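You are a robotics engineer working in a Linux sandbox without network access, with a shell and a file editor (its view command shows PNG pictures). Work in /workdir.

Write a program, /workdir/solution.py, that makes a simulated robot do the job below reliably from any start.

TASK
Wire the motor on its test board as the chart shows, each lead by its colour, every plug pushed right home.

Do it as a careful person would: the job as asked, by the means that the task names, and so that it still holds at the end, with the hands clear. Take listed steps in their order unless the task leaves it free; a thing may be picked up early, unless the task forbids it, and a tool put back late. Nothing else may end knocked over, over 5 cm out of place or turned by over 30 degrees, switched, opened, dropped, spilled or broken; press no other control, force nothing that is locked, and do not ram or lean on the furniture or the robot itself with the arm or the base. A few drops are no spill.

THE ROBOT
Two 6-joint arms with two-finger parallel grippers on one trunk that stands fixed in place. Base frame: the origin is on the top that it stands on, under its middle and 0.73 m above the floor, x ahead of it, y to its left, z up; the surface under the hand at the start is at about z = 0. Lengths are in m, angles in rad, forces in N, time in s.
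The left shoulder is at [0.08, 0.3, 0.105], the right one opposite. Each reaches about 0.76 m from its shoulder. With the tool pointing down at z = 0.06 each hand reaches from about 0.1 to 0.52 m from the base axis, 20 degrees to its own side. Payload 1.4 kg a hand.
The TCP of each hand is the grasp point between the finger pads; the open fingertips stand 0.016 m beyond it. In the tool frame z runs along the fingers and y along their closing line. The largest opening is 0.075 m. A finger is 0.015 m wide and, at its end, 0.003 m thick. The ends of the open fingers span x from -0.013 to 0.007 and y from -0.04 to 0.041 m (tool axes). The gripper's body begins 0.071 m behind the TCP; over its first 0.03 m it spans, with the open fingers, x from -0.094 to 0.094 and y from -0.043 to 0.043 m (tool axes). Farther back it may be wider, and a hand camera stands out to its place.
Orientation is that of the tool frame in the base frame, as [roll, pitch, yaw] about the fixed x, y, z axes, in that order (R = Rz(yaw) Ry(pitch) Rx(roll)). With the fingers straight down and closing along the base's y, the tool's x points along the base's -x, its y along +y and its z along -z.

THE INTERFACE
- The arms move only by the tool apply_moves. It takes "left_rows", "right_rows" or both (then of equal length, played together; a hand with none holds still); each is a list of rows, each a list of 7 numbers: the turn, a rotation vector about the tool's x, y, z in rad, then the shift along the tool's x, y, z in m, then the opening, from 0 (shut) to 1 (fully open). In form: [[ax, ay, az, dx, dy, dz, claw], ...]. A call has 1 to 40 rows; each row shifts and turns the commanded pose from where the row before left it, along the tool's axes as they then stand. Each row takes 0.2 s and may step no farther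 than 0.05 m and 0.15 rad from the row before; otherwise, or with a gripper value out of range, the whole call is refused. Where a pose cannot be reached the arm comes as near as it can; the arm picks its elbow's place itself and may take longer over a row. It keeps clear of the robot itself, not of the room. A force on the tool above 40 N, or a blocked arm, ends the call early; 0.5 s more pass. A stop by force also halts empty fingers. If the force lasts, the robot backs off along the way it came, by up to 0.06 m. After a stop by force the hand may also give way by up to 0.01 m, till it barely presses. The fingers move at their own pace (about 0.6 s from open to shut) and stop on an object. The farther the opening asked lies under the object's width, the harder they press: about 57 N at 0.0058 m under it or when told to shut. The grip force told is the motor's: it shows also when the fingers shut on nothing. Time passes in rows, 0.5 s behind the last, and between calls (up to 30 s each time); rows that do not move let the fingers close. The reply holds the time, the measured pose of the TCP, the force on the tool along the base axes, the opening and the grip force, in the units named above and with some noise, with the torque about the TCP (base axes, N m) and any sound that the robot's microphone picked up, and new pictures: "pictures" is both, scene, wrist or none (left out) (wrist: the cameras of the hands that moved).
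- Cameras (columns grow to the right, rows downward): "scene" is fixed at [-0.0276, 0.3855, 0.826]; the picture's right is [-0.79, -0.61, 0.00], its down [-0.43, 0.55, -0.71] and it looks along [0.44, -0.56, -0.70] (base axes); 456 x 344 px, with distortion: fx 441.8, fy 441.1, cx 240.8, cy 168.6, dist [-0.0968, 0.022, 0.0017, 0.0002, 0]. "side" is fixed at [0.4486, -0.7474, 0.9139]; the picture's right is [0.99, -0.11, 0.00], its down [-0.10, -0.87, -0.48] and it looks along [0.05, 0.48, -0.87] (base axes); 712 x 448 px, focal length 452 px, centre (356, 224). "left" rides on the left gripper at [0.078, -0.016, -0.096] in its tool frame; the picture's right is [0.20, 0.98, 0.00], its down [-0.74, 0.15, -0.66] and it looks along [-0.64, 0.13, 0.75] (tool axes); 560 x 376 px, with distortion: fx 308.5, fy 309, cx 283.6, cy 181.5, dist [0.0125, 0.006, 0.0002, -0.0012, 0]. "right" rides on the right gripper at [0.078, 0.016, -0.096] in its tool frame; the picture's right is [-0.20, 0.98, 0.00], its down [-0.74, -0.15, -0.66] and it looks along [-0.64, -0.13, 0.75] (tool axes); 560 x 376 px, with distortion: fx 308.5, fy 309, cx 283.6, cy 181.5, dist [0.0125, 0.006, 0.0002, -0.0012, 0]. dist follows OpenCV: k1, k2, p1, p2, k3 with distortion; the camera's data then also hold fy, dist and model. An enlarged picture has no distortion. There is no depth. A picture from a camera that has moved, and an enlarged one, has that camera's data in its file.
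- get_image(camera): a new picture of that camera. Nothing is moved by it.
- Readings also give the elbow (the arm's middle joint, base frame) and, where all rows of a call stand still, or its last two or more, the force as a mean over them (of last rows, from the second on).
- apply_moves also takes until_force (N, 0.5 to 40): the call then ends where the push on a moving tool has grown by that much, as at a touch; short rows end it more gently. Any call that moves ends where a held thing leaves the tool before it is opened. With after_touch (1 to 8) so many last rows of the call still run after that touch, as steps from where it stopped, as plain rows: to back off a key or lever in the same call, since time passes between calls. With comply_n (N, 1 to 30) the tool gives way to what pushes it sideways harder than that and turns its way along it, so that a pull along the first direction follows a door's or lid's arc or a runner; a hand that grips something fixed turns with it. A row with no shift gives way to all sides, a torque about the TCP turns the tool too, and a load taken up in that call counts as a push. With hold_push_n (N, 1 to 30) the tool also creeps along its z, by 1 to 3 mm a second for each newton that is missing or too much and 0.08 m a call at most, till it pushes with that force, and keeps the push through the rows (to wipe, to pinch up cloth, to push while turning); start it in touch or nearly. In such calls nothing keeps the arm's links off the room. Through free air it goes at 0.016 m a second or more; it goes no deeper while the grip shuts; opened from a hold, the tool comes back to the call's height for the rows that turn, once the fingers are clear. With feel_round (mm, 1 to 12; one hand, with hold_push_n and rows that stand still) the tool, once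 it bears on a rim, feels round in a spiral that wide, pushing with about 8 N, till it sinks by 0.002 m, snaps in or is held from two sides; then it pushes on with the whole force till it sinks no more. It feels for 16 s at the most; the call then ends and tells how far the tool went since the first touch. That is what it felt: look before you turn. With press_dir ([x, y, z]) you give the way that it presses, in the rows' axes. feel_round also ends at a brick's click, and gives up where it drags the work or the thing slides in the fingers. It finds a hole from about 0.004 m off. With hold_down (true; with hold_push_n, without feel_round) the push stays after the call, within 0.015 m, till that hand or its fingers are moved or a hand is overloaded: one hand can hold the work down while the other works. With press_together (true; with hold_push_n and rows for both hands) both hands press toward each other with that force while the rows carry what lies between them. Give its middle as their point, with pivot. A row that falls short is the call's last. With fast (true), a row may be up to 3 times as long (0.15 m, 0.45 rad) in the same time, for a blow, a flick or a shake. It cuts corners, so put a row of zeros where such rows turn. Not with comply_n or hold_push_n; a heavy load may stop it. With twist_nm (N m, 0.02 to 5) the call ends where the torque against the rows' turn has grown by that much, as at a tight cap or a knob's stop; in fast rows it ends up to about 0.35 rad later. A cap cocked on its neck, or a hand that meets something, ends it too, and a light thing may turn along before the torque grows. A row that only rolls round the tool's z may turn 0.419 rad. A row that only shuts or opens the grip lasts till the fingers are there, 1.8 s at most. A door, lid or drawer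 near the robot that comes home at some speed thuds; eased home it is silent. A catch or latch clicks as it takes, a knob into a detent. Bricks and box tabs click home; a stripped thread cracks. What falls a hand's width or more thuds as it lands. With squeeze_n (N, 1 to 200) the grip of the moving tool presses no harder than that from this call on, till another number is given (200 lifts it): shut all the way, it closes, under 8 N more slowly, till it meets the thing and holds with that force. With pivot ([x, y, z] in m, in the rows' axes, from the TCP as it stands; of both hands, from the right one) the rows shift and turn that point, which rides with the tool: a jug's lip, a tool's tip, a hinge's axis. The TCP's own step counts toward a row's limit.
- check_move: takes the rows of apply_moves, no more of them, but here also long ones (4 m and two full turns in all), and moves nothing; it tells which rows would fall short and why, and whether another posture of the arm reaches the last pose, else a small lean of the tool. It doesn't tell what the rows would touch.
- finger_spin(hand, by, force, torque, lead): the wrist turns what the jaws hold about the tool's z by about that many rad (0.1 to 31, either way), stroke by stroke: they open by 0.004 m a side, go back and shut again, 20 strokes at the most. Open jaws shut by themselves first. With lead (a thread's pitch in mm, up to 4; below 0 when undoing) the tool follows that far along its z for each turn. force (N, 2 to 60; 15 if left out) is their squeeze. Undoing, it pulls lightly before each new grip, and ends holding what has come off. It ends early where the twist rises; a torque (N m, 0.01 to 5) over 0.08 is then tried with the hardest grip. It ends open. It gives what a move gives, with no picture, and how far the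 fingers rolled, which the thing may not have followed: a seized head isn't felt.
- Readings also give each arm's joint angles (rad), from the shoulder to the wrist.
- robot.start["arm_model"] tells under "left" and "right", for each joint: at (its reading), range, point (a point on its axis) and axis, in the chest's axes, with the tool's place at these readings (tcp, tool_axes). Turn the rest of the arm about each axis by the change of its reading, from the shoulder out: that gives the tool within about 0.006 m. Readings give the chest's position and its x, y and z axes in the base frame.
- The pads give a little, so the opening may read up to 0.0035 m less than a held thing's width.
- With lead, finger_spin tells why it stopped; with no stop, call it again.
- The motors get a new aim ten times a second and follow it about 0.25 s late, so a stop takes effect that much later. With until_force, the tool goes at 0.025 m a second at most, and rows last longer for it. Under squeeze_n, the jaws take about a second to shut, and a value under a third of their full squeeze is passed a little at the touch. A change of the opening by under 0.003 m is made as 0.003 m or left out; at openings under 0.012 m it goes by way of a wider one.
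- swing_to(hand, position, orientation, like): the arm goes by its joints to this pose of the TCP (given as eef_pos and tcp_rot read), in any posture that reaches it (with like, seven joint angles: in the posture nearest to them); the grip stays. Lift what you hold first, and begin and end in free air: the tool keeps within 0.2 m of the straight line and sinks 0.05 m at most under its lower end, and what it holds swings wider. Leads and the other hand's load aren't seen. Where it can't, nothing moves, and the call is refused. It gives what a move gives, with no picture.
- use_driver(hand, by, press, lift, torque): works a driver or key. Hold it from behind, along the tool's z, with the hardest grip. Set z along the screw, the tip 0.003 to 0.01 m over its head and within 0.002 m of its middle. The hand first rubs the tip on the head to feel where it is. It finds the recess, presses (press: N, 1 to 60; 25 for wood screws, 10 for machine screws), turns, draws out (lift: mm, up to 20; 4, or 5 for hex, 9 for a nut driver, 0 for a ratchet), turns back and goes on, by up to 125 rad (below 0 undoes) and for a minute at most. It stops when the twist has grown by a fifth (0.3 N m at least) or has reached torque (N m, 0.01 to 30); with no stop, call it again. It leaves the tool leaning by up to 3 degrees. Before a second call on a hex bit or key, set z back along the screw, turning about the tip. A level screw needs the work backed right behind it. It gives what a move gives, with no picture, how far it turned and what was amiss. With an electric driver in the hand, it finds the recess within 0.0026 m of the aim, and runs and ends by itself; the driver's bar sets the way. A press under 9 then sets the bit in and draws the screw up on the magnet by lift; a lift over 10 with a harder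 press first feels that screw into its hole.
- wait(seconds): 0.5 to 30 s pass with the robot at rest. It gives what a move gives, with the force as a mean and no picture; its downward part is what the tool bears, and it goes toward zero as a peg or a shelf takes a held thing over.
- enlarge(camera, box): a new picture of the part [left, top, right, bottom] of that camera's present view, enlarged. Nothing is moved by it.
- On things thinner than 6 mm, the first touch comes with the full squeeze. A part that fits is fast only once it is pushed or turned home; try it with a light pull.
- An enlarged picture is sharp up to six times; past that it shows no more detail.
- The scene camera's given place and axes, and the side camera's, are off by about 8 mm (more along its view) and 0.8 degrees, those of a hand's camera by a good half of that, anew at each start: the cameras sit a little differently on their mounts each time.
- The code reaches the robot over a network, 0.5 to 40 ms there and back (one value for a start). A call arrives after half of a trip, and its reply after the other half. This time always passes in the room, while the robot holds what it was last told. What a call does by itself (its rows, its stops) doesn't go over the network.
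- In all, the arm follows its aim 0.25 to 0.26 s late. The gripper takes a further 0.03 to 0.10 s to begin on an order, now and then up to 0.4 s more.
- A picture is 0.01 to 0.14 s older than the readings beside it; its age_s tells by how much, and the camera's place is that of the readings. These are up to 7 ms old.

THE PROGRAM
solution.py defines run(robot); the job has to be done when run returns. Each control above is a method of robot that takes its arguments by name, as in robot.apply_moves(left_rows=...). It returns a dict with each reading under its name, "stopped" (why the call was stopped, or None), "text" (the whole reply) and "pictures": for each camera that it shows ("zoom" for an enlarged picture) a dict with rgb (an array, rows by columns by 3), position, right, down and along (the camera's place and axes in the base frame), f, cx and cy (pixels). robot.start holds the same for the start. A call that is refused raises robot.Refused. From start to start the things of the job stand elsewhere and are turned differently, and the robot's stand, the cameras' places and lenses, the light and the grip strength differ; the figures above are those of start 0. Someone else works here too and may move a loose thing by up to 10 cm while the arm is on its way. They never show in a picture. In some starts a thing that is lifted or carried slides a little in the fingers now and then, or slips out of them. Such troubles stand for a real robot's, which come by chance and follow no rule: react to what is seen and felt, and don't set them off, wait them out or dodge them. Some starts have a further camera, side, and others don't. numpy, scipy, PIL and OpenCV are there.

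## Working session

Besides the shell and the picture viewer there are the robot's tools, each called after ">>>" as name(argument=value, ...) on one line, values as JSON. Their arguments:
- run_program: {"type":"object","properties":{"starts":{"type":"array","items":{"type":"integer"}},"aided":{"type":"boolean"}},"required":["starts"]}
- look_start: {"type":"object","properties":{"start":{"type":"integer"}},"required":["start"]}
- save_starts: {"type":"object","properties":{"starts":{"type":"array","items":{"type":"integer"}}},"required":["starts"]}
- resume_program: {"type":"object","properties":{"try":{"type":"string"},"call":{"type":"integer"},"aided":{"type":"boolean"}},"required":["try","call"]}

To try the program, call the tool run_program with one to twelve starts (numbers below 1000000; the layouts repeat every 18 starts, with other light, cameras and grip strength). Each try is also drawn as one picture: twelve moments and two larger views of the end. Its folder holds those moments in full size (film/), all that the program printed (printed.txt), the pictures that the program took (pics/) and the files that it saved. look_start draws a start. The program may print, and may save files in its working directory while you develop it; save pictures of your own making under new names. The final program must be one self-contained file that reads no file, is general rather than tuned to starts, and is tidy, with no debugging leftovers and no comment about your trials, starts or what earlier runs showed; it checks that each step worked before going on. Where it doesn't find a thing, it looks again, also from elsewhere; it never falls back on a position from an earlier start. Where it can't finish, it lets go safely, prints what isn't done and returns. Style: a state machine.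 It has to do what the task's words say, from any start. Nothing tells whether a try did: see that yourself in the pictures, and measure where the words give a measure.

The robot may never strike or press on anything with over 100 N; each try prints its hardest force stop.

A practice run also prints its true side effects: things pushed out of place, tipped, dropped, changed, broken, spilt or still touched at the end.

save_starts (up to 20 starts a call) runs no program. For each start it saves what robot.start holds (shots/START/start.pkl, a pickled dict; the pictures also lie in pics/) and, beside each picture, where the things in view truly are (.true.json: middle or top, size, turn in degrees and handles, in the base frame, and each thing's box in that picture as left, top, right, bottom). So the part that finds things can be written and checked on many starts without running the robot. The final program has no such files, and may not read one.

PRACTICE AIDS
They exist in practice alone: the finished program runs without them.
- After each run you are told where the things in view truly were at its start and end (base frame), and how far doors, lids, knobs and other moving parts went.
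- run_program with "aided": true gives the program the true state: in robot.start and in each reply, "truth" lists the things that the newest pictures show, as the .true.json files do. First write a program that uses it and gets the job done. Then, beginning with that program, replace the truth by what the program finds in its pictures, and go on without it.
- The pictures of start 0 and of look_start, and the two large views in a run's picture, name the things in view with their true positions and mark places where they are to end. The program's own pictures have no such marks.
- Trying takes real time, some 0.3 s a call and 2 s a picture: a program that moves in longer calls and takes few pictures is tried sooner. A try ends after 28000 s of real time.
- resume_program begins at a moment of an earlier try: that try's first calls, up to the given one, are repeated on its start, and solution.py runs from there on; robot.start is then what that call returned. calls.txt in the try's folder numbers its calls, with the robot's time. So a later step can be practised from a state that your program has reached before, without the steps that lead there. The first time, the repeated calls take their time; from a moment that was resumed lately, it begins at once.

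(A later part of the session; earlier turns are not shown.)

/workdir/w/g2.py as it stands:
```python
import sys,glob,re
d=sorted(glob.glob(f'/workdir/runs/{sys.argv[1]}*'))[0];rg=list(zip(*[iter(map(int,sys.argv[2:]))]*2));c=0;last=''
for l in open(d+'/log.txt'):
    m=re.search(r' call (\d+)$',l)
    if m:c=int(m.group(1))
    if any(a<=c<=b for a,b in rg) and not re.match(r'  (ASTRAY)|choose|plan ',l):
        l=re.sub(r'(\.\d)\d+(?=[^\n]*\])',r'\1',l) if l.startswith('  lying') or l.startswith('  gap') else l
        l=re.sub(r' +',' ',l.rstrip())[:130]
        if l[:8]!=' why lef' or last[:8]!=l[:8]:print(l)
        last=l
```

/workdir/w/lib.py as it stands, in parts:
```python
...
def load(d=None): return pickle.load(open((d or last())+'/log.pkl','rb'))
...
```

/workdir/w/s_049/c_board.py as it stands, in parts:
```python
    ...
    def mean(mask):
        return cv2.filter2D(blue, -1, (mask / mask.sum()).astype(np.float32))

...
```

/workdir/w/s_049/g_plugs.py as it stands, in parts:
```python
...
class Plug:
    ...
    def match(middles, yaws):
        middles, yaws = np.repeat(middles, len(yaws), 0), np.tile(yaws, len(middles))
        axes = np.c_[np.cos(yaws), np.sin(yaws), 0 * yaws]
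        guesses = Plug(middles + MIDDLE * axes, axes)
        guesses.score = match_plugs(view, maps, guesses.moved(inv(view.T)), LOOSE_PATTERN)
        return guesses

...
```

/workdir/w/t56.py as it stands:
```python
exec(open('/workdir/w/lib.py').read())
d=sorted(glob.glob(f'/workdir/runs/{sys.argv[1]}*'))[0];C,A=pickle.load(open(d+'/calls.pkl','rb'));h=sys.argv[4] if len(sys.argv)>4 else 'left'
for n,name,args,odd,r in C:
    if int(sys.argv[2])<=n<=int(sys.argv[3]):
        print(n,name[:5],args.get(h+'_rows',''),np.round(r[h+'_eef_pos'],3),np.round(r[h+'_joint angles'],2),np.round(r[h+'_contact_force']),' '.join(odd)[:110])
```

View /workdir/w/a.png

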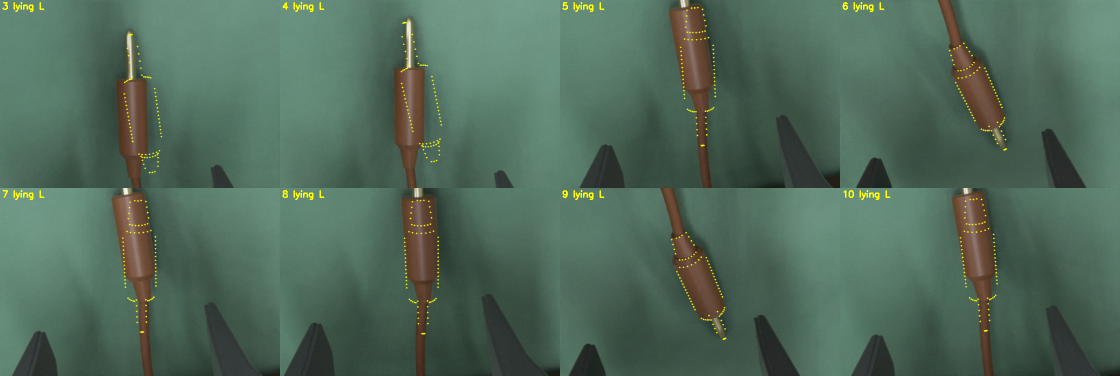

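```bash
cd /workdir; cat runs/051_start1/log.txt
```

```text
left (-1.1, -0.2, 0.2, 1.2, 0, 0) l17
   -10
   -5 -40:...xx7 -20:..xxx7 0:..xxx7 20:.....7 40:.....16
   0 -60:....x11 -40:...xx-1 -20:..xxx-1 0:..xxx-1 20:.....-1 40:.....10 60:....x11
   5 -60:...xx6 -40:...xx-9 -20:..xxx-9 0:..xxx-9 20:.....-9 40:....x4 60:...xx6
   10 -60:...xx1 -40:...xx-18 -20:..xxx-18 0:..xxx-18 20:....x-18 40:...xx-2 60:...xx1
   15 -60:..xxx-3 -40:...xx-15 -20:..xxx-18 0:..xxx-18 20:...xx-18 40:...xx-4 60:..xxx-3
left (-1.1, -0.2, 0.2, 1.2, 0, 0) l10
   -10 -80:.....26 -60:.....26 -40:.....14 -20:.....13 0:.....13 20:.....17 40:.....32 60:.....36 80:.....26
   -5 -80:.....24 -60:.....23 -40:.....7 -20:...xx7 0:....x7 20:.....8 40:.....26 60:.....32 80:.....24
   0 -80:.....21 -60:.....21 -40:....x-1 -20:...xx-1 0:..xxx-1 20:.....-0 40:.....19 60:.....27 80:.....21
   5 -80:.....19 -60:.....21 -40:....x-9 -20:..xxx-9 0:..xxx-9 20:.....-9 40:.....13 60:.....22 80:....x19
   10 -80:....x17 -60:....x17 -40:....x-14 -20:..xxx-18 0:..xxx-18 20:.....-18 40:.....8 60:....x17 80:....x17
   15 -80:....x17 -60:...xx13 -40:...xx-11 -20:..xxx-18 0:..xxx-18 20:....x-18 40:....x6 60:...xx13 80:....x17
right (0.6, -0.55, 0.35, 1, 0, 0) l17
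   35
   40 -30:...xx-5 -20:...xx0 -10:...xx6 0:...x.6 10:...xx5 20:...xx5 30:...xx6
   45 -40:..xxx-15 -30:...xx-6 -20:...xx1 -10:.....7 0:.....7 10:.....7 20:.....9 30:.....12 40:.....16
   50 -40:..xxx-14 -30:...xx-6 -20:...xx3 -10:....x6 0:.....8 10:.....11 20:.....15 30:.....19 40:.....23
right (0.6, -0.55, 0.35, 1, 0, 0) l10
   35
   40 -20:.....13 -10:.....19 0:.....23 10:.....21 20:.....21
   45 -30:...xx5 -20:.....13 -10:.....20 0:.....23 10:.....23 20:.....25 30:.....27
   50 -40:..xxx-7 -30:...xx5 -20:.....14 -10:.....22 0:.....23 10:.....26 20:.....29 30:.....33 40:.....37
right (1.1, -0.2, 0.2, 1.2, 0, 0) l17
   35
   40 -30:xxxxx-5 -20:...xx0 -10:...xx6 0:.....6 10:.....5 20:.....5 30:.....6
   45 -40:xxxxx-15 -30:xxxxx-6 -20:xx.xx1 -10:x....7 0:.....7 10:.....7 20:.....9 30:.....12 40:.....16
   50 -40:xxxxx-14 -30:xxxxx-6 -20:xxxxx3 -10:...xx6 0:.....8 10:.....11 20:.....15 30:.....19 40:.....23
right (1.1, -0.2, 0.2, 1.2, 0, 0) l10
   35
   40 -20:.....13 -10:.....19 0:.....23 10:.....21 20:.....21
   45 -30:xxxxx5 -20:x....13 -10:.....20 0:.....23 10:.....23 20:.....25 30:.....27
   50 -40:xxxxx-7 -30:xxxxx5 -20:.....14 -10:.....22 0:.....23 10:.....26 20:.....29 30:.....33 40:.....37
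right (1.6, 0.1, -0.1, 1.2, 0, 0) l17
   35
   40 -30:...xx-5 -20:...xx0 -10:...xx6 0:.....6 10:.....5 20:.....5 30:.....6
   45 -40:...xx-15 -30:...xx-6 -20:...xx1 -10:...x.7 0:.....7 10:.....7 20:.....9 30:.....12 40:.....16
   50 -40:...xx-14 -30:...xx-6 -20:...xx3 -10:.....6 0:.....8 10:.....11 20:.....15 30:.....19 40:.....23
right (1.6, 0.1, -0.1, 1.2, 0, 0) l10
   35
   40 -20:.....13 -10:.....19 0:.....23 10:.....21 20:.....21
   45 -30:...xx5 -20:.....13 -10:.....20 0:.....23 10:.....23 20:.....25 30:.....27
   50 -40:...xx-7 -30:...xx5 -20:.....14 -10:.....22 0:.....23 10:.....26 20:.....29 30:.....33 40:.....37
```

```bash
cd /workdir; for s in 25 27 34 46 53; do grep -B5 'TROUBLE.*the held thi' runs/049_start$s/log.txt | grep -v '^--\|^  lying\|^  gap\|why\|ASTRAY' | cut -c1-110; done; echo; grep -h -A3 '^  site' runs/049*/log.txt | grep 'arc\|held' | paste - - | awk '{print NF}' | sort -n | uniq -c | head -0; python3 w/t56.py 049_start34 225 262
```

```text
  grip 0.0106 [-2.261  0.846  5.183] 74
rear brown L call 176
  hold ('L',) right 29 0.57
  site [ 0.156 -0.089  0.028] -167 [56.56 17.  ]
TROUBLE a move was stopped: stopped in row 6 (right hand): the held thing left the tool; the commanded pose is
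  grip 0.0105 [-3.184 -0.364  4.11 ] 81
rear green PE call 736
  hold ('PE',) left 29 1.03
  site [ 0.126 -0.107  0.028] 90 [64.406 17.   ]
  wall [-1.3 -1.1]
TROUBLE a move was stopped: stopped in row 4 (left hand): the held thing left the tool; the commanded pose is 
  grip 0.0105 [-3.423  1.022  5.994] 73
rear green PE call 788
  hold ('PE',) left 29 1.03
  site [ 0.114 -0.107  0.028] 90 [55.797 17.   ]
  wall [ 5.6 -1.5]
TROUBLE a move was stopped: stopped in row 5 (left hand): the held thing left the tool; the commanded pose is 
rear brown L call 218
  hold ('L',) left 29 0.83
  site [ 0.156 -0.089  0.028] -167 [49.049 17.   ]
  wall [3.  4.3]
  arc 3.3:33+16/24 2.3:26+17/27 2.2:19+17/29 2.1:18+17/29 2.8:7+16/30
TROUBLE a move was stopped: stopped in row 2 (left hand): the held thing left the tool; the commanded pose is 
  grip 0.0106 [-2.83  -1.544  6.419] 80
rear brown L call 278
  hold ('L',) left 29 0.83
  site [ 0.156 -0.089  0.028] -167 [62.92 17.  ]
  wall [-0.4  2.6]
TROUBLE a move was stopped: stopped in row 3 (left hand): the held thing left the tool; the commanded pose is 
  grip 0.0106 [-2.461  0.762  9.054] 92
rear blue N call 568
  hold ('N',) left 29 1.27
  site [ 0.114 -0.107  0.028] 90 [66.    25.529]
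  wall [-1.   0.2]
TROUBLE a move was stopped: stopped in row 4 (left hand): the held thing left the tool; the commanded pose is 
TROUBLE a move was stopped: stopped in row 4 (left hand): the held thing left the tool; the commanded pose is 
  grip 0.0104 [-3.842  0.603  6.313] 61
rear blue N call 478
  hold ('N',) left 29 1.21
  site [ 0.114 -0.107  0.028] 90 [43.695 17.   ]
TROUBLE a move was stopped: stopped in row 7 (left hand): the held thing left the tool; the commanded pose is 
  grip 0.0104 [-2.695 -0.548 10.148] 94
rear green PE call 2305
  hold ('PE',) left 4 3.36
  site [ 0.156 -0.089  0.028] -154 [66.    27.991]
  wall [-2.5  3.3]
TROUBLE a move was stopped: stopped in row 5 (left hand): the held thing left the tool; the commanded pose is 

226 apply 9 [0.242 0.084 0.389] [ 0.85 -0.15  0.    0.99  1.42  1.55  0.02] [-0.  0. -0.] 
228 apply 16 [ 0.2   -0.078  0.095] [ 1.2   0.34  0.    1.54  0.91  1.5  -0.14] [ 1. -1.  0.] 
230 apply 6 [ 0.201 -0.075  0.066] [ 1.2   0.34  0.    1.65  0.78  1.5  -0.14] [-0.  0.  0.] 
232 apply 7 [ 0.198 -0.068  0.061] [ 1.2   0.33  0.    1.7   0.76  1.49 -0.15] [ 1. -3. -0.] 
234 apply 5 [ 0.198 -0.068  0.061] [ 1.2   0.32  0.    1.7   0.76  1.49 -0.15] [ 1. -3.  0.] 
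236 apply 5 [ 0.196 -0.061  0.067] [ 1.19  0.3   0.    1.7   0.8   1.5  -0.14] [-1. -2. -1.] 
238 apply 6 [ 0.196 -0.057  0.072] [ 1.19  0.28  0.    1.72  0.8   1.49 -0.15] [-0. -4. -1.] 
240 apply 4 [ 0.197 -0.053  0.076] [ 1.18  0.26  0.    1.73  0.8   1.49 -0.16] [ 0. -4.  0.] 
242 apply 4 [ 0.194 -0.053  0.076] [ 1.19  0.26  0.    1.73  0.8   1.49 -0.16] [ 1. -4.  0.] 
244 apply 4 [ 0.195 -0.047  0.078] [ 1.18  0.24  0.    1.74  0.82  1.5  -0.15] [ 1. -3.  0.] 
245 apply 5 [ 0.191 -0.032  0.074] [ 1.18  0.24  0.    1.75  0.87  1.52 -0.15] [-0. -1. -0.] 
247 swing  [ 0.191 -0.032  0.073] [ 1.19  0.24  0.    1.75  0.87  1.51 -0.15] [-1.  0.  0.] 
248 apply 5 [ 0.191 -0.032  0.073] [ 1.19  0.24  0.    1.75  0.87  1.51 -0.15] [-1.  1. -0.] 
250 apply 8 [ 0.191 -0.03   0.121] [ 1.18  0.22  0.    1.58  1.06  1.51 -0.15] [-0. -0. -0.] 
252 apply 12 [0.202 0.06  0.19 ] [0.98 0.05 0.   1.5  1.43 1.61 0.5 ] [-0. -2. -0.] 
255 apply 20 [0.349 0.244 0.155] [-0.12  0.18  0.    1.61  1.45  1.25  1.14] [-0. -1.  1.] 
258 apply 14 [0.145 0.035 0.156] [ 0.9  -0.05  0.    1.85  1.32  1.22  1.49] [ 1. -0. -0.] 
261 apply 29 [ 0.206 -0.105  0.086] [ 1.33  0.72  0.    1.01  1.39  1.63 -1.02] [-1.  2. -0.] 
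```

```bash
cd /workdir; python3 w/g2.py 049_start53 1555 1760 | grep -v '^aim\|^enter\|lying\|aimed'; python3 - <<'E'
import pickle
R=pickle.load(open('/workdir/runs/049_start53/log.pkl','rb'))
print([i for i,r in enumerate([r for r in R if r['tag']=='held']) if r['colour']=='white' and r['socket']=='Z2'])
E
```

```text
rear white Z2 call 1556
 hold ('Z2',) left 29 1.33
 site [ 0.156 -0.089 0.028] -167 [50.571 17. ]
 wall [2.3 2. ]
 arc 3.3:38+17/26 2.5:26+17/28 1.7:17+17/30 1.5:17+18/33 2.2:12+17/32
 held [19.375 -0.019 43.273] [40.812 0.217] 0.96
hover white Z2 call 1587
 plugging left 1.31 60
 held [20.023 0.019 42.367] [40.608 0.689] 0.79
 joint [19.724 -0.024 42.874] [40.884 0.269] 0.87
 board [-0.569 -2.499 1.198] [-0.68 0.35 -0.246] 4 8 0 8 8 8 6 10 6 6
 entry [-0.2 1.3 -0.9] [-0.9 0.7 -0.9] [-2.4 0.6 -0.7] [-3.2 0.2 -0.5] [-2.2 -0.4 -0.7] N [-2.2 -0.4 -0.7 -0. 0.8 -0. ]
 board [-0.326 -1.752 1.057] [-0.565 0.575 0.09 ] 2 8 0 8 8 8 5 9 7 6
 held [22.294 -0.199 39.936] [43.797 0.344] 0.8
 joint [20.233 -0.089 41.188] [39.894 0.726] 0.79
 MISS [-2.496 -2.688 -0.51 ] [-4.232 -2.135 3.84 ]
 board [-0.133 -1.501 0.715] [-0.588 0.5 -0.043] 6 8 0 8 8 8 8 10 7 4
 entry [-1. -0.5 1.4] [-0.9 -0.5 1.7] [-0.4 0.1 2.1] [-0.3 0.2 2.3] [-0.1 -1.3 2.4] N [-0.1 -1.3 2.4 -0.5 0.3 0. ]
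 board [-0.916 -2.326 1.157] [-0.664 0.467 -0.129] 2 8 0 8 8 8 4 9 8 6
 held [22.517 -0.177 40.419] [46.83 -0.146] 0.81
 joint [20.444 -0.173 40.493] [38.838 0.963] 0.78
 MISS [ 0.76 -0.127 2.071] [ 2.394 -0.646 -2.016]
 board [-0.807 -1.837 0.955] [-0.603 0.513 -0.355] 6 8 0 8 8 8 6 10 8 7
 entry [-1.5 -2. 1.1] [-1. -1.4 0.8] [-0.9 -1.5 1.1] [-2.1 -2.1 2. ] [-2.4 -3.3 1.8] N [-2.4 -3.3 1.8 -1.8 0.6 0.2]
 board [-0.416 -1.816 0.997] [-0.575 0.482 0.123] 2 8 0 8 8 8 4 9 8 7
 held [23.503 -0.062 39.385] [49.064 -0.027] 0.74
 joint [18.921 0.295 44.324] [40.788 0.397] 0.79
 MISS [-2.321 0.281 6.405] [ 0.357 -0.57 -0.298]
 board [ 0.235 -1.071 0.981] [-0.529 0.48 0.037] 7 8 0 8 8 8 6 10 8 6
 entry [ 0.1 0.1 -0.2] [-1.6 -0.3 0.1] [-4.4 -1.4 1.2] [-2.2 -0.4 1.3] [-1.8 -2.1 2.4] N [-1.8 -2.1 2.4 -1. 0.5 -1.1]
 board [-1.38 -2.108 1.042] [-0.54 0.485 -0.061] 2 8 0 8 8 8 5 10 8 6
 held [27.332 -0.213 34.162] [58.255 -0.051] 0.73
 joint [18.989 0.146 44.279] [41.108 0.125] 0.78
 MISS [-2.453 1.091 4.042] [-1.305 0.729 1.165]
 board [-0.348 -1.87 1.017] [-0.616 0.458 -0.116] 6 8 0 8 8 8 5 10 6 6
 entry [-0.6 -1.2 2. ] [-0.5 -1.1 2. ] [-1.5 -1.4 2.6] [-1. -3.3 3. ] N [-1.4 -4.4 3.2 -1.3 1. 0.1]
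 board [-0.97 -2.153 1.13 ] [-0.681 0.552 -0.133] 3 8 0 8 8 8 4 8 8 7
 held [28.818 -0.479 31.461] [63.206 -0.452] 0.7
 joint [18.803 0.294 44.77 ] [41.775 0.178] 0.78
 MISS [0.042 1.41 3.762] [ 2.431 0.652 -2.223]
 board [-0.752 -2.086 1.128] [-0.687 0.589 -0.288] 4 8 0 8 8 8 6 10 8 6
 entry [1.3 0.7 3.3] [ 1.8 -1.6 3.7] N [ 1.7 -2.2 4.3 -0.7 -0.2 0.1]
 board [-1.035 -2.317 1.11 ] [-0.672 0.423 -0.265] 3 8 0 8 8 8 4 8 6 6
 held [28.729 -0.322 31.782] [61.369 0.073] 0.77
 joint [19.264 -0.029 43.632] [41.015 0.001] 0.75
 MISS [ 2.136 -2.032 1.592] [ 4.274 -2.704 -3.766]
TROUBLE the pin does not find the socket
lay white Z2 call 1739
 laid [ 0.12 -0.15 0.006] 0
locate white Z2 call 1747
 located [ 2.037 -1.708 1.041] -0.3 0 0 0 6 8 8 8 10 4 0
seek white Z2 call 1750
[20, 21, 22, 23, 24, 25, 26, 27, 32, 33]
```

```bash
cd /workdir; cat > w/t57.py <<'E'
import glob,re,numpy as np,sys
rows=[]
for d in sorted(glob.glob(f'/workdir/runs/{sys.argv[1]}*')):
    L=open(d+'/log.txt').read().split('\n');sock=''
    for i,l in enumerate(L):
        if l.startswith('rear'):sock=l.split()[2]
        if l.startswith('  hold'):tgt=int(l.split()[-2])
        if l.startswith('  arc') and L[i+1].startswith('  held'):
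            m=re.match(r'[\d.]+:(-?\d+)\+(-?\d+)/',l.split()[-1]);est=int(m.group(1))+int(m.group(2))
            v=[float(x) for x in re.findall(r'-?\d+\.\d*',L[i+1])]
            rows.append((sock,min(tgt,29),est,v[3],np.hypot(v[0]+3,v[2]-10),len(l.split())-1,d[-2:]))
for s in sorted({r[0] for r in rows}):print(s,' '.join(f'{r[1]}/{r[2]}/{r[3]:.0f}' if r[1]!=29 else f'{r[2]}/{r[3]:.0f}' for r in rows if r[0]==s))
e=np.array([r[3]-r[2] for r in rows]);print(e.mean(),e.std(),np.percentile([r[4] for r in rows],[0,10,50,90,100]))
# outcome of entering/pressing by angle
out=[]
for d in sorted(glob.glob(f'/workdir/runs/{sys.argv[1]}*')):
    a=None
    for l in open(d+'/log.txt'):
        if l.startswith('  held') or l.startswith('  joint'):a2=[float(x) for x in re.findall(r'-?\d+\.\d*',l)][3];a=a2
        if l.startswith('enter'):a0=a
        if l.startswith('  MISS'):out.append((a0,'miss'))
        if l.startswith('  press'):
            m=re.search(r'([\d.]+):\S+\*',l);out.append((a0,m.group(1) if m else 'no'))
import collections
for lo,hi in((-9,15),(15,24),(24,29),(29,33),(33,37),(37,60)):print(lo,hi,sorted(collections.Counter(o for a,o in out if lo<=a<hi).items()))
E
python3 w/t57.py 049
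```

```text
C1 28/33 31/35 25/32 33/34 28/32 28/48 33/39 28/35 29/33 26/34 32/38 29/33 29/33
C2 30/31 25/26 28/38 29/32 32/39 30/34 28/33 27/30 33/38
E 33/35 29/32 28/32 30/34 27/31 27/32 27/32 29/31 30/30 26/28 29/32
L 34/40 33/43 26/32 33/42 27/41 32/41 32/39 26/26 32/39 28/36 31/42 32/38
N 30/33 33/44 33/44 31/39 21/28 33/37 30/36 31/38 30/40 29/29 33/38 30/41
PE 30/21 28/30 31/24 32/27 34/40 23/41 4/4/24 30/38 31/37 34/42 29/39 34/52 4/5/16 4/3/-15
U1 32/35 28/31 27/32 29/37 25/30 25/30 31/36 29/38 29/28 30/33 33/37 23/28 25/32
U2 25/27 31/34 31/35 25/28 28/32 27/31 25/28 28/32 32/33 27/29 27/30 22/24
Z1 30/30 32/36 28/32 30/31 31/31 29/34 30/34 30/33 32/30 29/30 31/35
Z2 29/32 29/31 30/34 27/30 27/31 33/39 33/35 29/31 29/41 29/35
4.759803418803418 4.874469924702163 [31.19166661 34.36083185 38.186614   41.80920102 47.21793203]
-9 15 [('18', 1)]
15 24 [('14', 3), ('16.5', 1)]
24 29 [('14', 8), ('16.5', 4), ('20', 1), ('miss', 2)]
29 33 [('11.5', 1), ('14', 24), ('16.5', 3), ('18', 4), ('20', 5), ('miss', 2), ('no', 4)]
33 37 [('11.5', 2), ('14', 20), ('16.5', 5), ('18', 4), ('20', 1), ('23', 3), ('miss', 2), ('no', 1)]
37 60 [('11.5', 1), ('14', 13), ('16.5', 8), ('18', 2), ('20', 1), ('23', 1), ('26', 1), ('miss', 9), ('no', 2)]
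```

```bash
cd /workdir; python3 w/g2.py 049_start46 2100 2180 2440 2500 | grep -v '^aim\|^enter\|lying\|aimed\|board\|held\|joint\|entry'; python3 - <<'E'
import pickle
R=pickle.load(open('/workdir/runs/049_start46/log.pkl','rb'))
F=[r['text'] for r in R if r['tag']=='film'];print(F[-26:])
E
python3 w/f.py 049_start46 film 3 .8 -22 9
```

```text
rear green PE call 2111
 hold ('PE',) right 39 3.9
 site [ 0.156 -0.089 0.028] -154 [66. 30.554]
 wall [-3.4 5.5]
 arc 3.3:53+30/26 2.4:38+30/28 1.5:35+25/37 1.9:24+18/35 1.5:16+18/34 1.5:16+18/34
TROUBLE the plug lies across the fingers
lay green PE call 2142
 laid [ 0.06 -0.18 0.006] 5
locate green PE call 2150
 located [2.785 2.131 1.469] 0.4 6 7 6 6 7 8 8 6 8 5
seek green PE call 2153
TROUBLE the green plug is out of reach
seek green PE call 2160
TROUBLE the green plug is out of reach
seek green PE call 2167
TROUBLE the green plug is out of reach
unplug green PE call 2174
 hold ('E',) left 29 1.38
 out E -0.2 0.72
 regripped 0.0106 [ 0.3 0.2 0.3 0.2 -0.1 0.2]
 pull 3 [-0.4 0.6 16.3 0.1 0.1 0.3] 0.0106
 pull 5 [-1. 0.1 16.1 -0. 0.2 0.1] 0.0106
 pull 7 [-1.4 0. 15.8 -0. 0.3 0.1] 0.0106
 pull 9 [-2. -0.3 15.4 -0. 0.4 0.1] 0.0106
 pull 11 [-2.7 -1. 14.4 -0.1 0.6 0.1] 0.0106
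 pull 13 [-3.7 -0.8 1.1 0.8 1.4 0.3] 0.0106
press green E call 2458
 press 9:13.3/12.5 11.5:14.5/12.6 14:15.6/13.9 16.5:16.7/20.1 18:17.6/19.9 20:21.9/21.3* 23:23.7/26.5* [ 6.8 0.4 23.7 -1.3 -2.4 0.
release green E call 2474
 out E -0.3 0.71
seek green PE call 2482
TROUBLE the green plug is out of reach
seek green PE call 2489
TROUBLE the green plug is out of reach
seek green PE call 2493
TROUBLE the green plug is out of reach
unplug green PE call 2497
 hold ('E',) left 29 1.38
 out E -0.3 0.72
 regripped 0.0106 [-0.2 -0.2 1.1 -0.6 -0.1 0.2]
 pull 3 [-1.5 -0.9 17. -0.8 0.1 0.2] 0.0106
 pull 5 [-2.2 -1.5 16.8 -0.8 0.3 -0. ] 0.0106
 pull 7 [-2.1 -1.5 16.7 -0.9 0.3 0. ] 0.0106
 pull 9 [-2.6 -1.4 16. -1. 0.5 0. ] 0.0106
 pull 11 [-3.1 -2. 14.4 -0.8 0.5 -0.1] 0.0106
 pull 13 [-27.2 17. -13.4 4.2 7.1 -1.1] 0.0106
['67 pick PE', '68 run PE', '69 pick PE', '70 run PE', '71 lay PE', '72 run PE', '73 run PE', '74 run PE', '75 regrip E', '76 hoist E', '77 hoist E', '78 release E', '79 run PE', '80 run PE', '81 run PE', '82 regrip E', '83 hoist E', '84 hoist E', '85 release E', '86 run PE', '87 run PE', '88 run PE', '89 regrip E', '90 hoist E', '91 hoist E', '92 release E']
/workdir/runs/049_start46 93
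```

View /workdir/w/a.png

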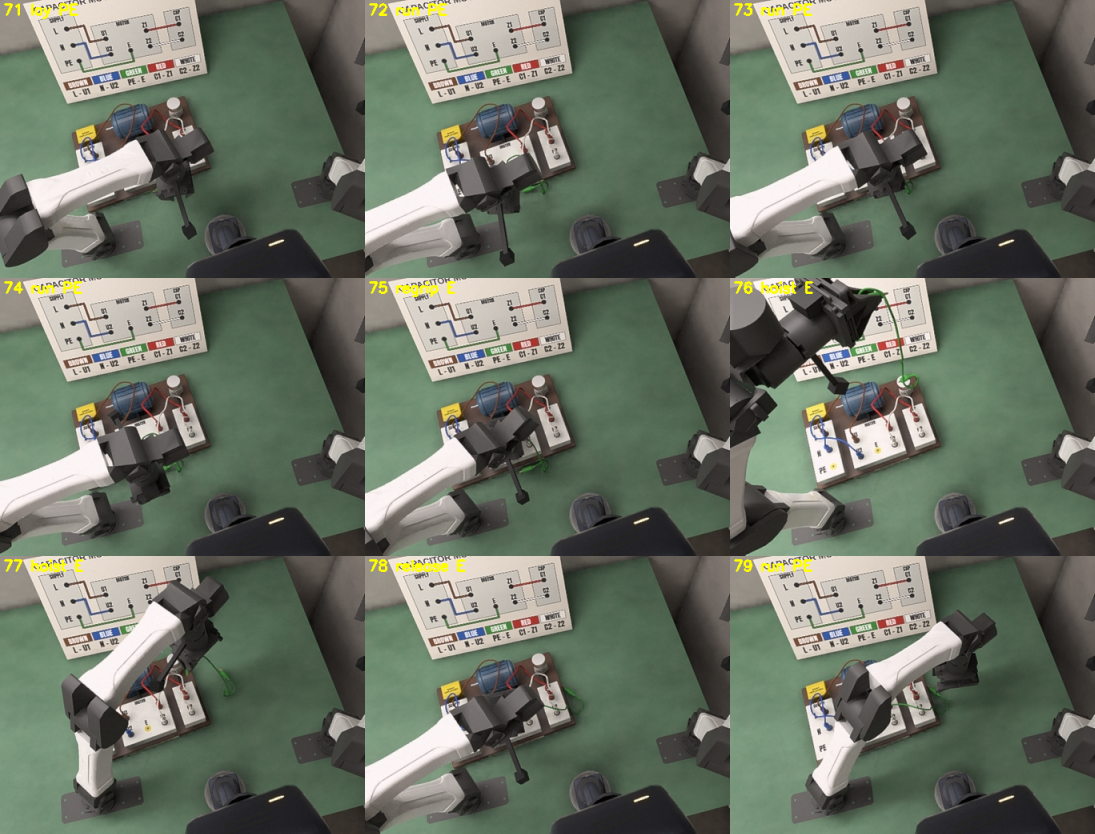

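```bash
cd /workdir; python3 w/g2.py 049_start26 305 330; python3 w/t56.py 049_start26 314 335; python3 w/g2.py 049_start31 680 705;  python3 w/t56.py 049_start31 690 712; python3 w/g2.py 049_start36 60 150 295 366
```

```text
seek blue U2 call 312
 plan left [ 0.221 -0.135 0.006] -176 1.95 1 [0. 0. 0.] 4
approach blue U2 call 315
 lying True [ 3.9 -1.4 -0. ] 0 1.9 fit [-0.2 0.7 1.8] [0.4 0.4] 0.82
pick blue U2 call 319
 lying True [ 2.5 1.2 -1.8] 0 1.9 fit [-0.7 -0.2 1.8] [0.4 0.4] 0.8
TROUBLE a move was stopped: stopped in row 6 (left hand): the force on the tool passed its limit at 40 N (the readings are from af
314 apply 20 [0.16  0.002 0.167] [0.78 0.18 0.   1.75 1.34 0.85 1.2 ] [-1.  1. -0.] 
317 apply 21 [ 0.192 -0.141  0.09 ] [ 1.26  0.88  0.    0.68  1.44  1.5  -0.12] [-1.  3. -1.] 
321 apply 7 [ 0.199 -0.139  0.046] [ 1.25  0.96  0.    0.72  1.39  1.5  -0.12] [-1.  2. -0.] 
325 apply 3 [ 0.198 -0.142  0.039] [ 1.25  0.96  0.    0.74  1.36  1.49 -0.13] [ 0. -0.  0.] 
327 apply 3 [ 0.198 -0.138  0.029] [ 1.25  0.97  0.    0.78  1.34  1.5  -0.13] [-0.  1.  0.] 
329 apply 3 [ 0.2   -0.143  0.043] [ 1.25  0.96  0.    0.73  1.36  1.5  -0.12] [0. 2. 0.] 
331 apply 3 [ 0.2   -0.143  0.035] [ 1.25  0.96  0.    0.76  1.34  1.5  -0.12] [ 0. -0.  1.] 
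333 apply 3 [ 0.2   -0.145  0.04 ] [ 1.25  0.96  0.    0.74  1.35  1.5  -0.12] [ 0. -0.  0.] 
335 apply 3 [ 0.198 -0.139  0.039] [ 1.25  0.96  0.    0.74  1.37  1.49 -0.12] [-0. -0.  1.] 
release blue N call 682
 board [-0.996 -0.035 0.214] [ 0.334 0.258 -0.232] 10 8 0 0 0 0 0 0 0 0
 out N -0.3 0.64
seek green E call 690
 plan left [0.291 0.191 0.006] -166 1.72 1 [ 0. -15. 35.] 66
approach green E call 693
 lying True [-0.7 2.8 0. ] 1 1.8 fit [ 4.2 -5.9 -4.5 ] [0.6 0.2] 0.59
pick green E call 698
 lying True [-6.2 7.5 4.5 ] -1 1.8 fit [ 5.1 -6.4 -4.4] [1.5 0.6] 0.62
 gap 0.0 [ 5.4 -7.3 -7.6] 0.032 -6.0
TROUBLE a move was stopped: stopped in row 1 (left hand): the force on the tool passed its limit at 40 N (the readings are from af
690 apply 4 [0.245 0.234 0.18 ] [ 0.69 -0.48  0.    2.02  1.32  2.2   1.03] [-0.  2. -0.] 
692 apply 15 [ 0.396 -0.03   0.16 ] [0.78 0.75 0.   0.65 1.4  1.59 0.04] [-2.  1. -2.] 
694 swing  [ 0.396 -0.029  0.161] [0.78 0.74 0.   0.65 1.4  1.59 0.04] [1. 0. 0.] 
696 apply 13 [ 0.462 -0.118  0.071] [ 0.82  0.81  0.    1.    0.68  1.48 -0.55] [-1.  3. -1.] 
700 apply 7 [ 0.475 -0.146  0.044] [ 0.86  0.92  0.    0.96  0.56  1.57 -0.57] [-2.  2.  0.] 
704 apply 3 [ 0.48  -0.151  0.027] [ 0.86  0.96  0.    0.95  0.52  1.58 -0.57] [-1.  1.  1.] 
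706 apply 8 [ 0.48  -0.15   0.023] [ 0.86  1.01  0.    0.85  0.61  1.58 -0.56] [-6.  7.  5.] 
707 apply 5 [ 0.482 -0.152  0.021] [ 0.86  1.02  0.    0.85  0.6   1.58 -0.56] [-0. -1.  0.] 
709 swing  [ 0.484 -0.152  0.022] [ 0.86  1.02  0.    0.84  0.6   1.58 -0.56] [-1.  0. -1.] 
710 apply 5 [ 0.486 -0.151  0.024] [ 0.86  1.02  0.    0.84  0.6   1.59 -0.57] [-1.  1. -0.] 
712 apply 8 [ 0.481 -0.145  0.06 ] [ 0.86  0.98  0.    0.75  0.74  1.58 -0.57] [0. 0. 0.] 
pick brown U1 call 60
 lying True [-8.2 10.1 4.3] -2 1.5 fit [ 6.0 -6.0 -1.4 ] [ 1.7 -0.3] 0.62
 gap 0.0 [ 6.6 -3.6 -2.2] 0.036 -6.8
 grip 0.0105 [-6.095 -0.78 14.472] 124
rear brown U1 call 75
 hold ('U1',) right 29 0.66
lay brown U1 call 75
 laid [ 0.21 -0.09 0.006] 35
seek brown U1 call 84
 plan right [ 0.218 -0.084 0.006] -147 1.59 1 [ 0. 0. -5.] 0
approach brown U1 call 90
 lying True [ 6.3 -0.3 0. ] -172 1.2 fit [-1.2 0.5 -2.0] [ -4.0 -14.2] 0.45
pick brown U1 call 94
 lying True [-7.2 2.0 0. ] 177 1.8 fit [-0.0 0.3 -0.0] [ 0.5 -3.7] 0.66
 gap 0.0 [44.0 13.2 -6.4] 0.035 -1.4
 grip 0.0 [ -1.639 -44.971 21.221] -95
TROUBLE the grip missed the plug
drop brown U1 call 122
seek brown U1 call 124
 plan right [ 0.22 -0.081 0.006] -144 1.81 1 [ 0. 0. -5.] 0
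approach brown U1 call 133
 lying True [ 2.6 -1.6 0. ] -176 1.2 fit [-5.4 1.5 -1.4] [-2.4 3.6] 0.47
pick brown U1 call 137
 lying True [1.4 1.4 1.4] 178 1.8 fit [-2.4 0.3 1.5] [ 1.5 -3.3] 0.67
 gap 0.0 [45.1 13.4 -6.9] 0.033 -0.7
 grip 0.0 [ -1.352 -46.693 21.083] -95
TROUBLE the grip missed the plug
 plan right [-0.237 0.061 0.006] 177 1.57 1 [0. 0. 0.] 4
approach brown L call 300
 lying True [ 2.1 -22.5 0. ] -3 1.2 fit [ 3.2 -5.1 -1.0] [-2.7 1.9] 0.25
 lying True [-2.3 3.5 -0. ] 1 1.3 fit [1.3 1.0 1.1] [-1.7 1.9] 0.32
pick brown L call 308
 lying True [ 2.5 -1.8 0. ] 0 1.3 fit [-0.1 2.6 -1.9 ] [-1.5 2.9] 0.29
 gap 0.0 [ 2.1 3.3 -2.8 ] 0.404 -3.3
 grip 0.0047 [-2.287 1.801 12.943] 90
TROUBLE the grip missed the plug
drop brown L call 322
seek brown L call 325
 plan right [-0.236 0.042 0.006] -177 1.5 1 [12. 0. 0.] 18
approach brown L call 328
 lying True [ 8.2 -11.5 -0. ] 4 1.3 fit [ 2.6 -0.4 1.2] [-3.2 0.0] 0.33
pick brown L call 332
 lying True [1.3 0.1 0. ] 0 1.4 fit [-0.8 2.1 1.9] [-1.9 0.1] 0.3
 gap 0.0 [ 0.9 3.5 -4.0] 0.485 -2.9
 grip 0.0055 [-1.995 -1.962 13.692] 95
TROUBLE the grip missed the plug
drop brown L call 346
seek brown L call 349
 plan right [-0.236 0.036 0.006] -175 1.79 1 [-12. -5. 5.] 29
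approach brown L call 355
 lying True [ 14.9 -15.5 -0. ] -176 1.3 fit [-2.1 2.6 1.8 ] [-4.7 -1.5] 0.26
 lying True [-15.5 16.1 0. ] 176 1.8 fit [ 0.5 -2.0 5.1] [ -2.4 -17.0] 0.54
 lying True [ 13.3 -18.2 -5.1] 164 1.2 fit [ 0.5 -1.2 -0.8] [-0.5 1.1] 0.25
TROUBLE the plug is not where it was
```

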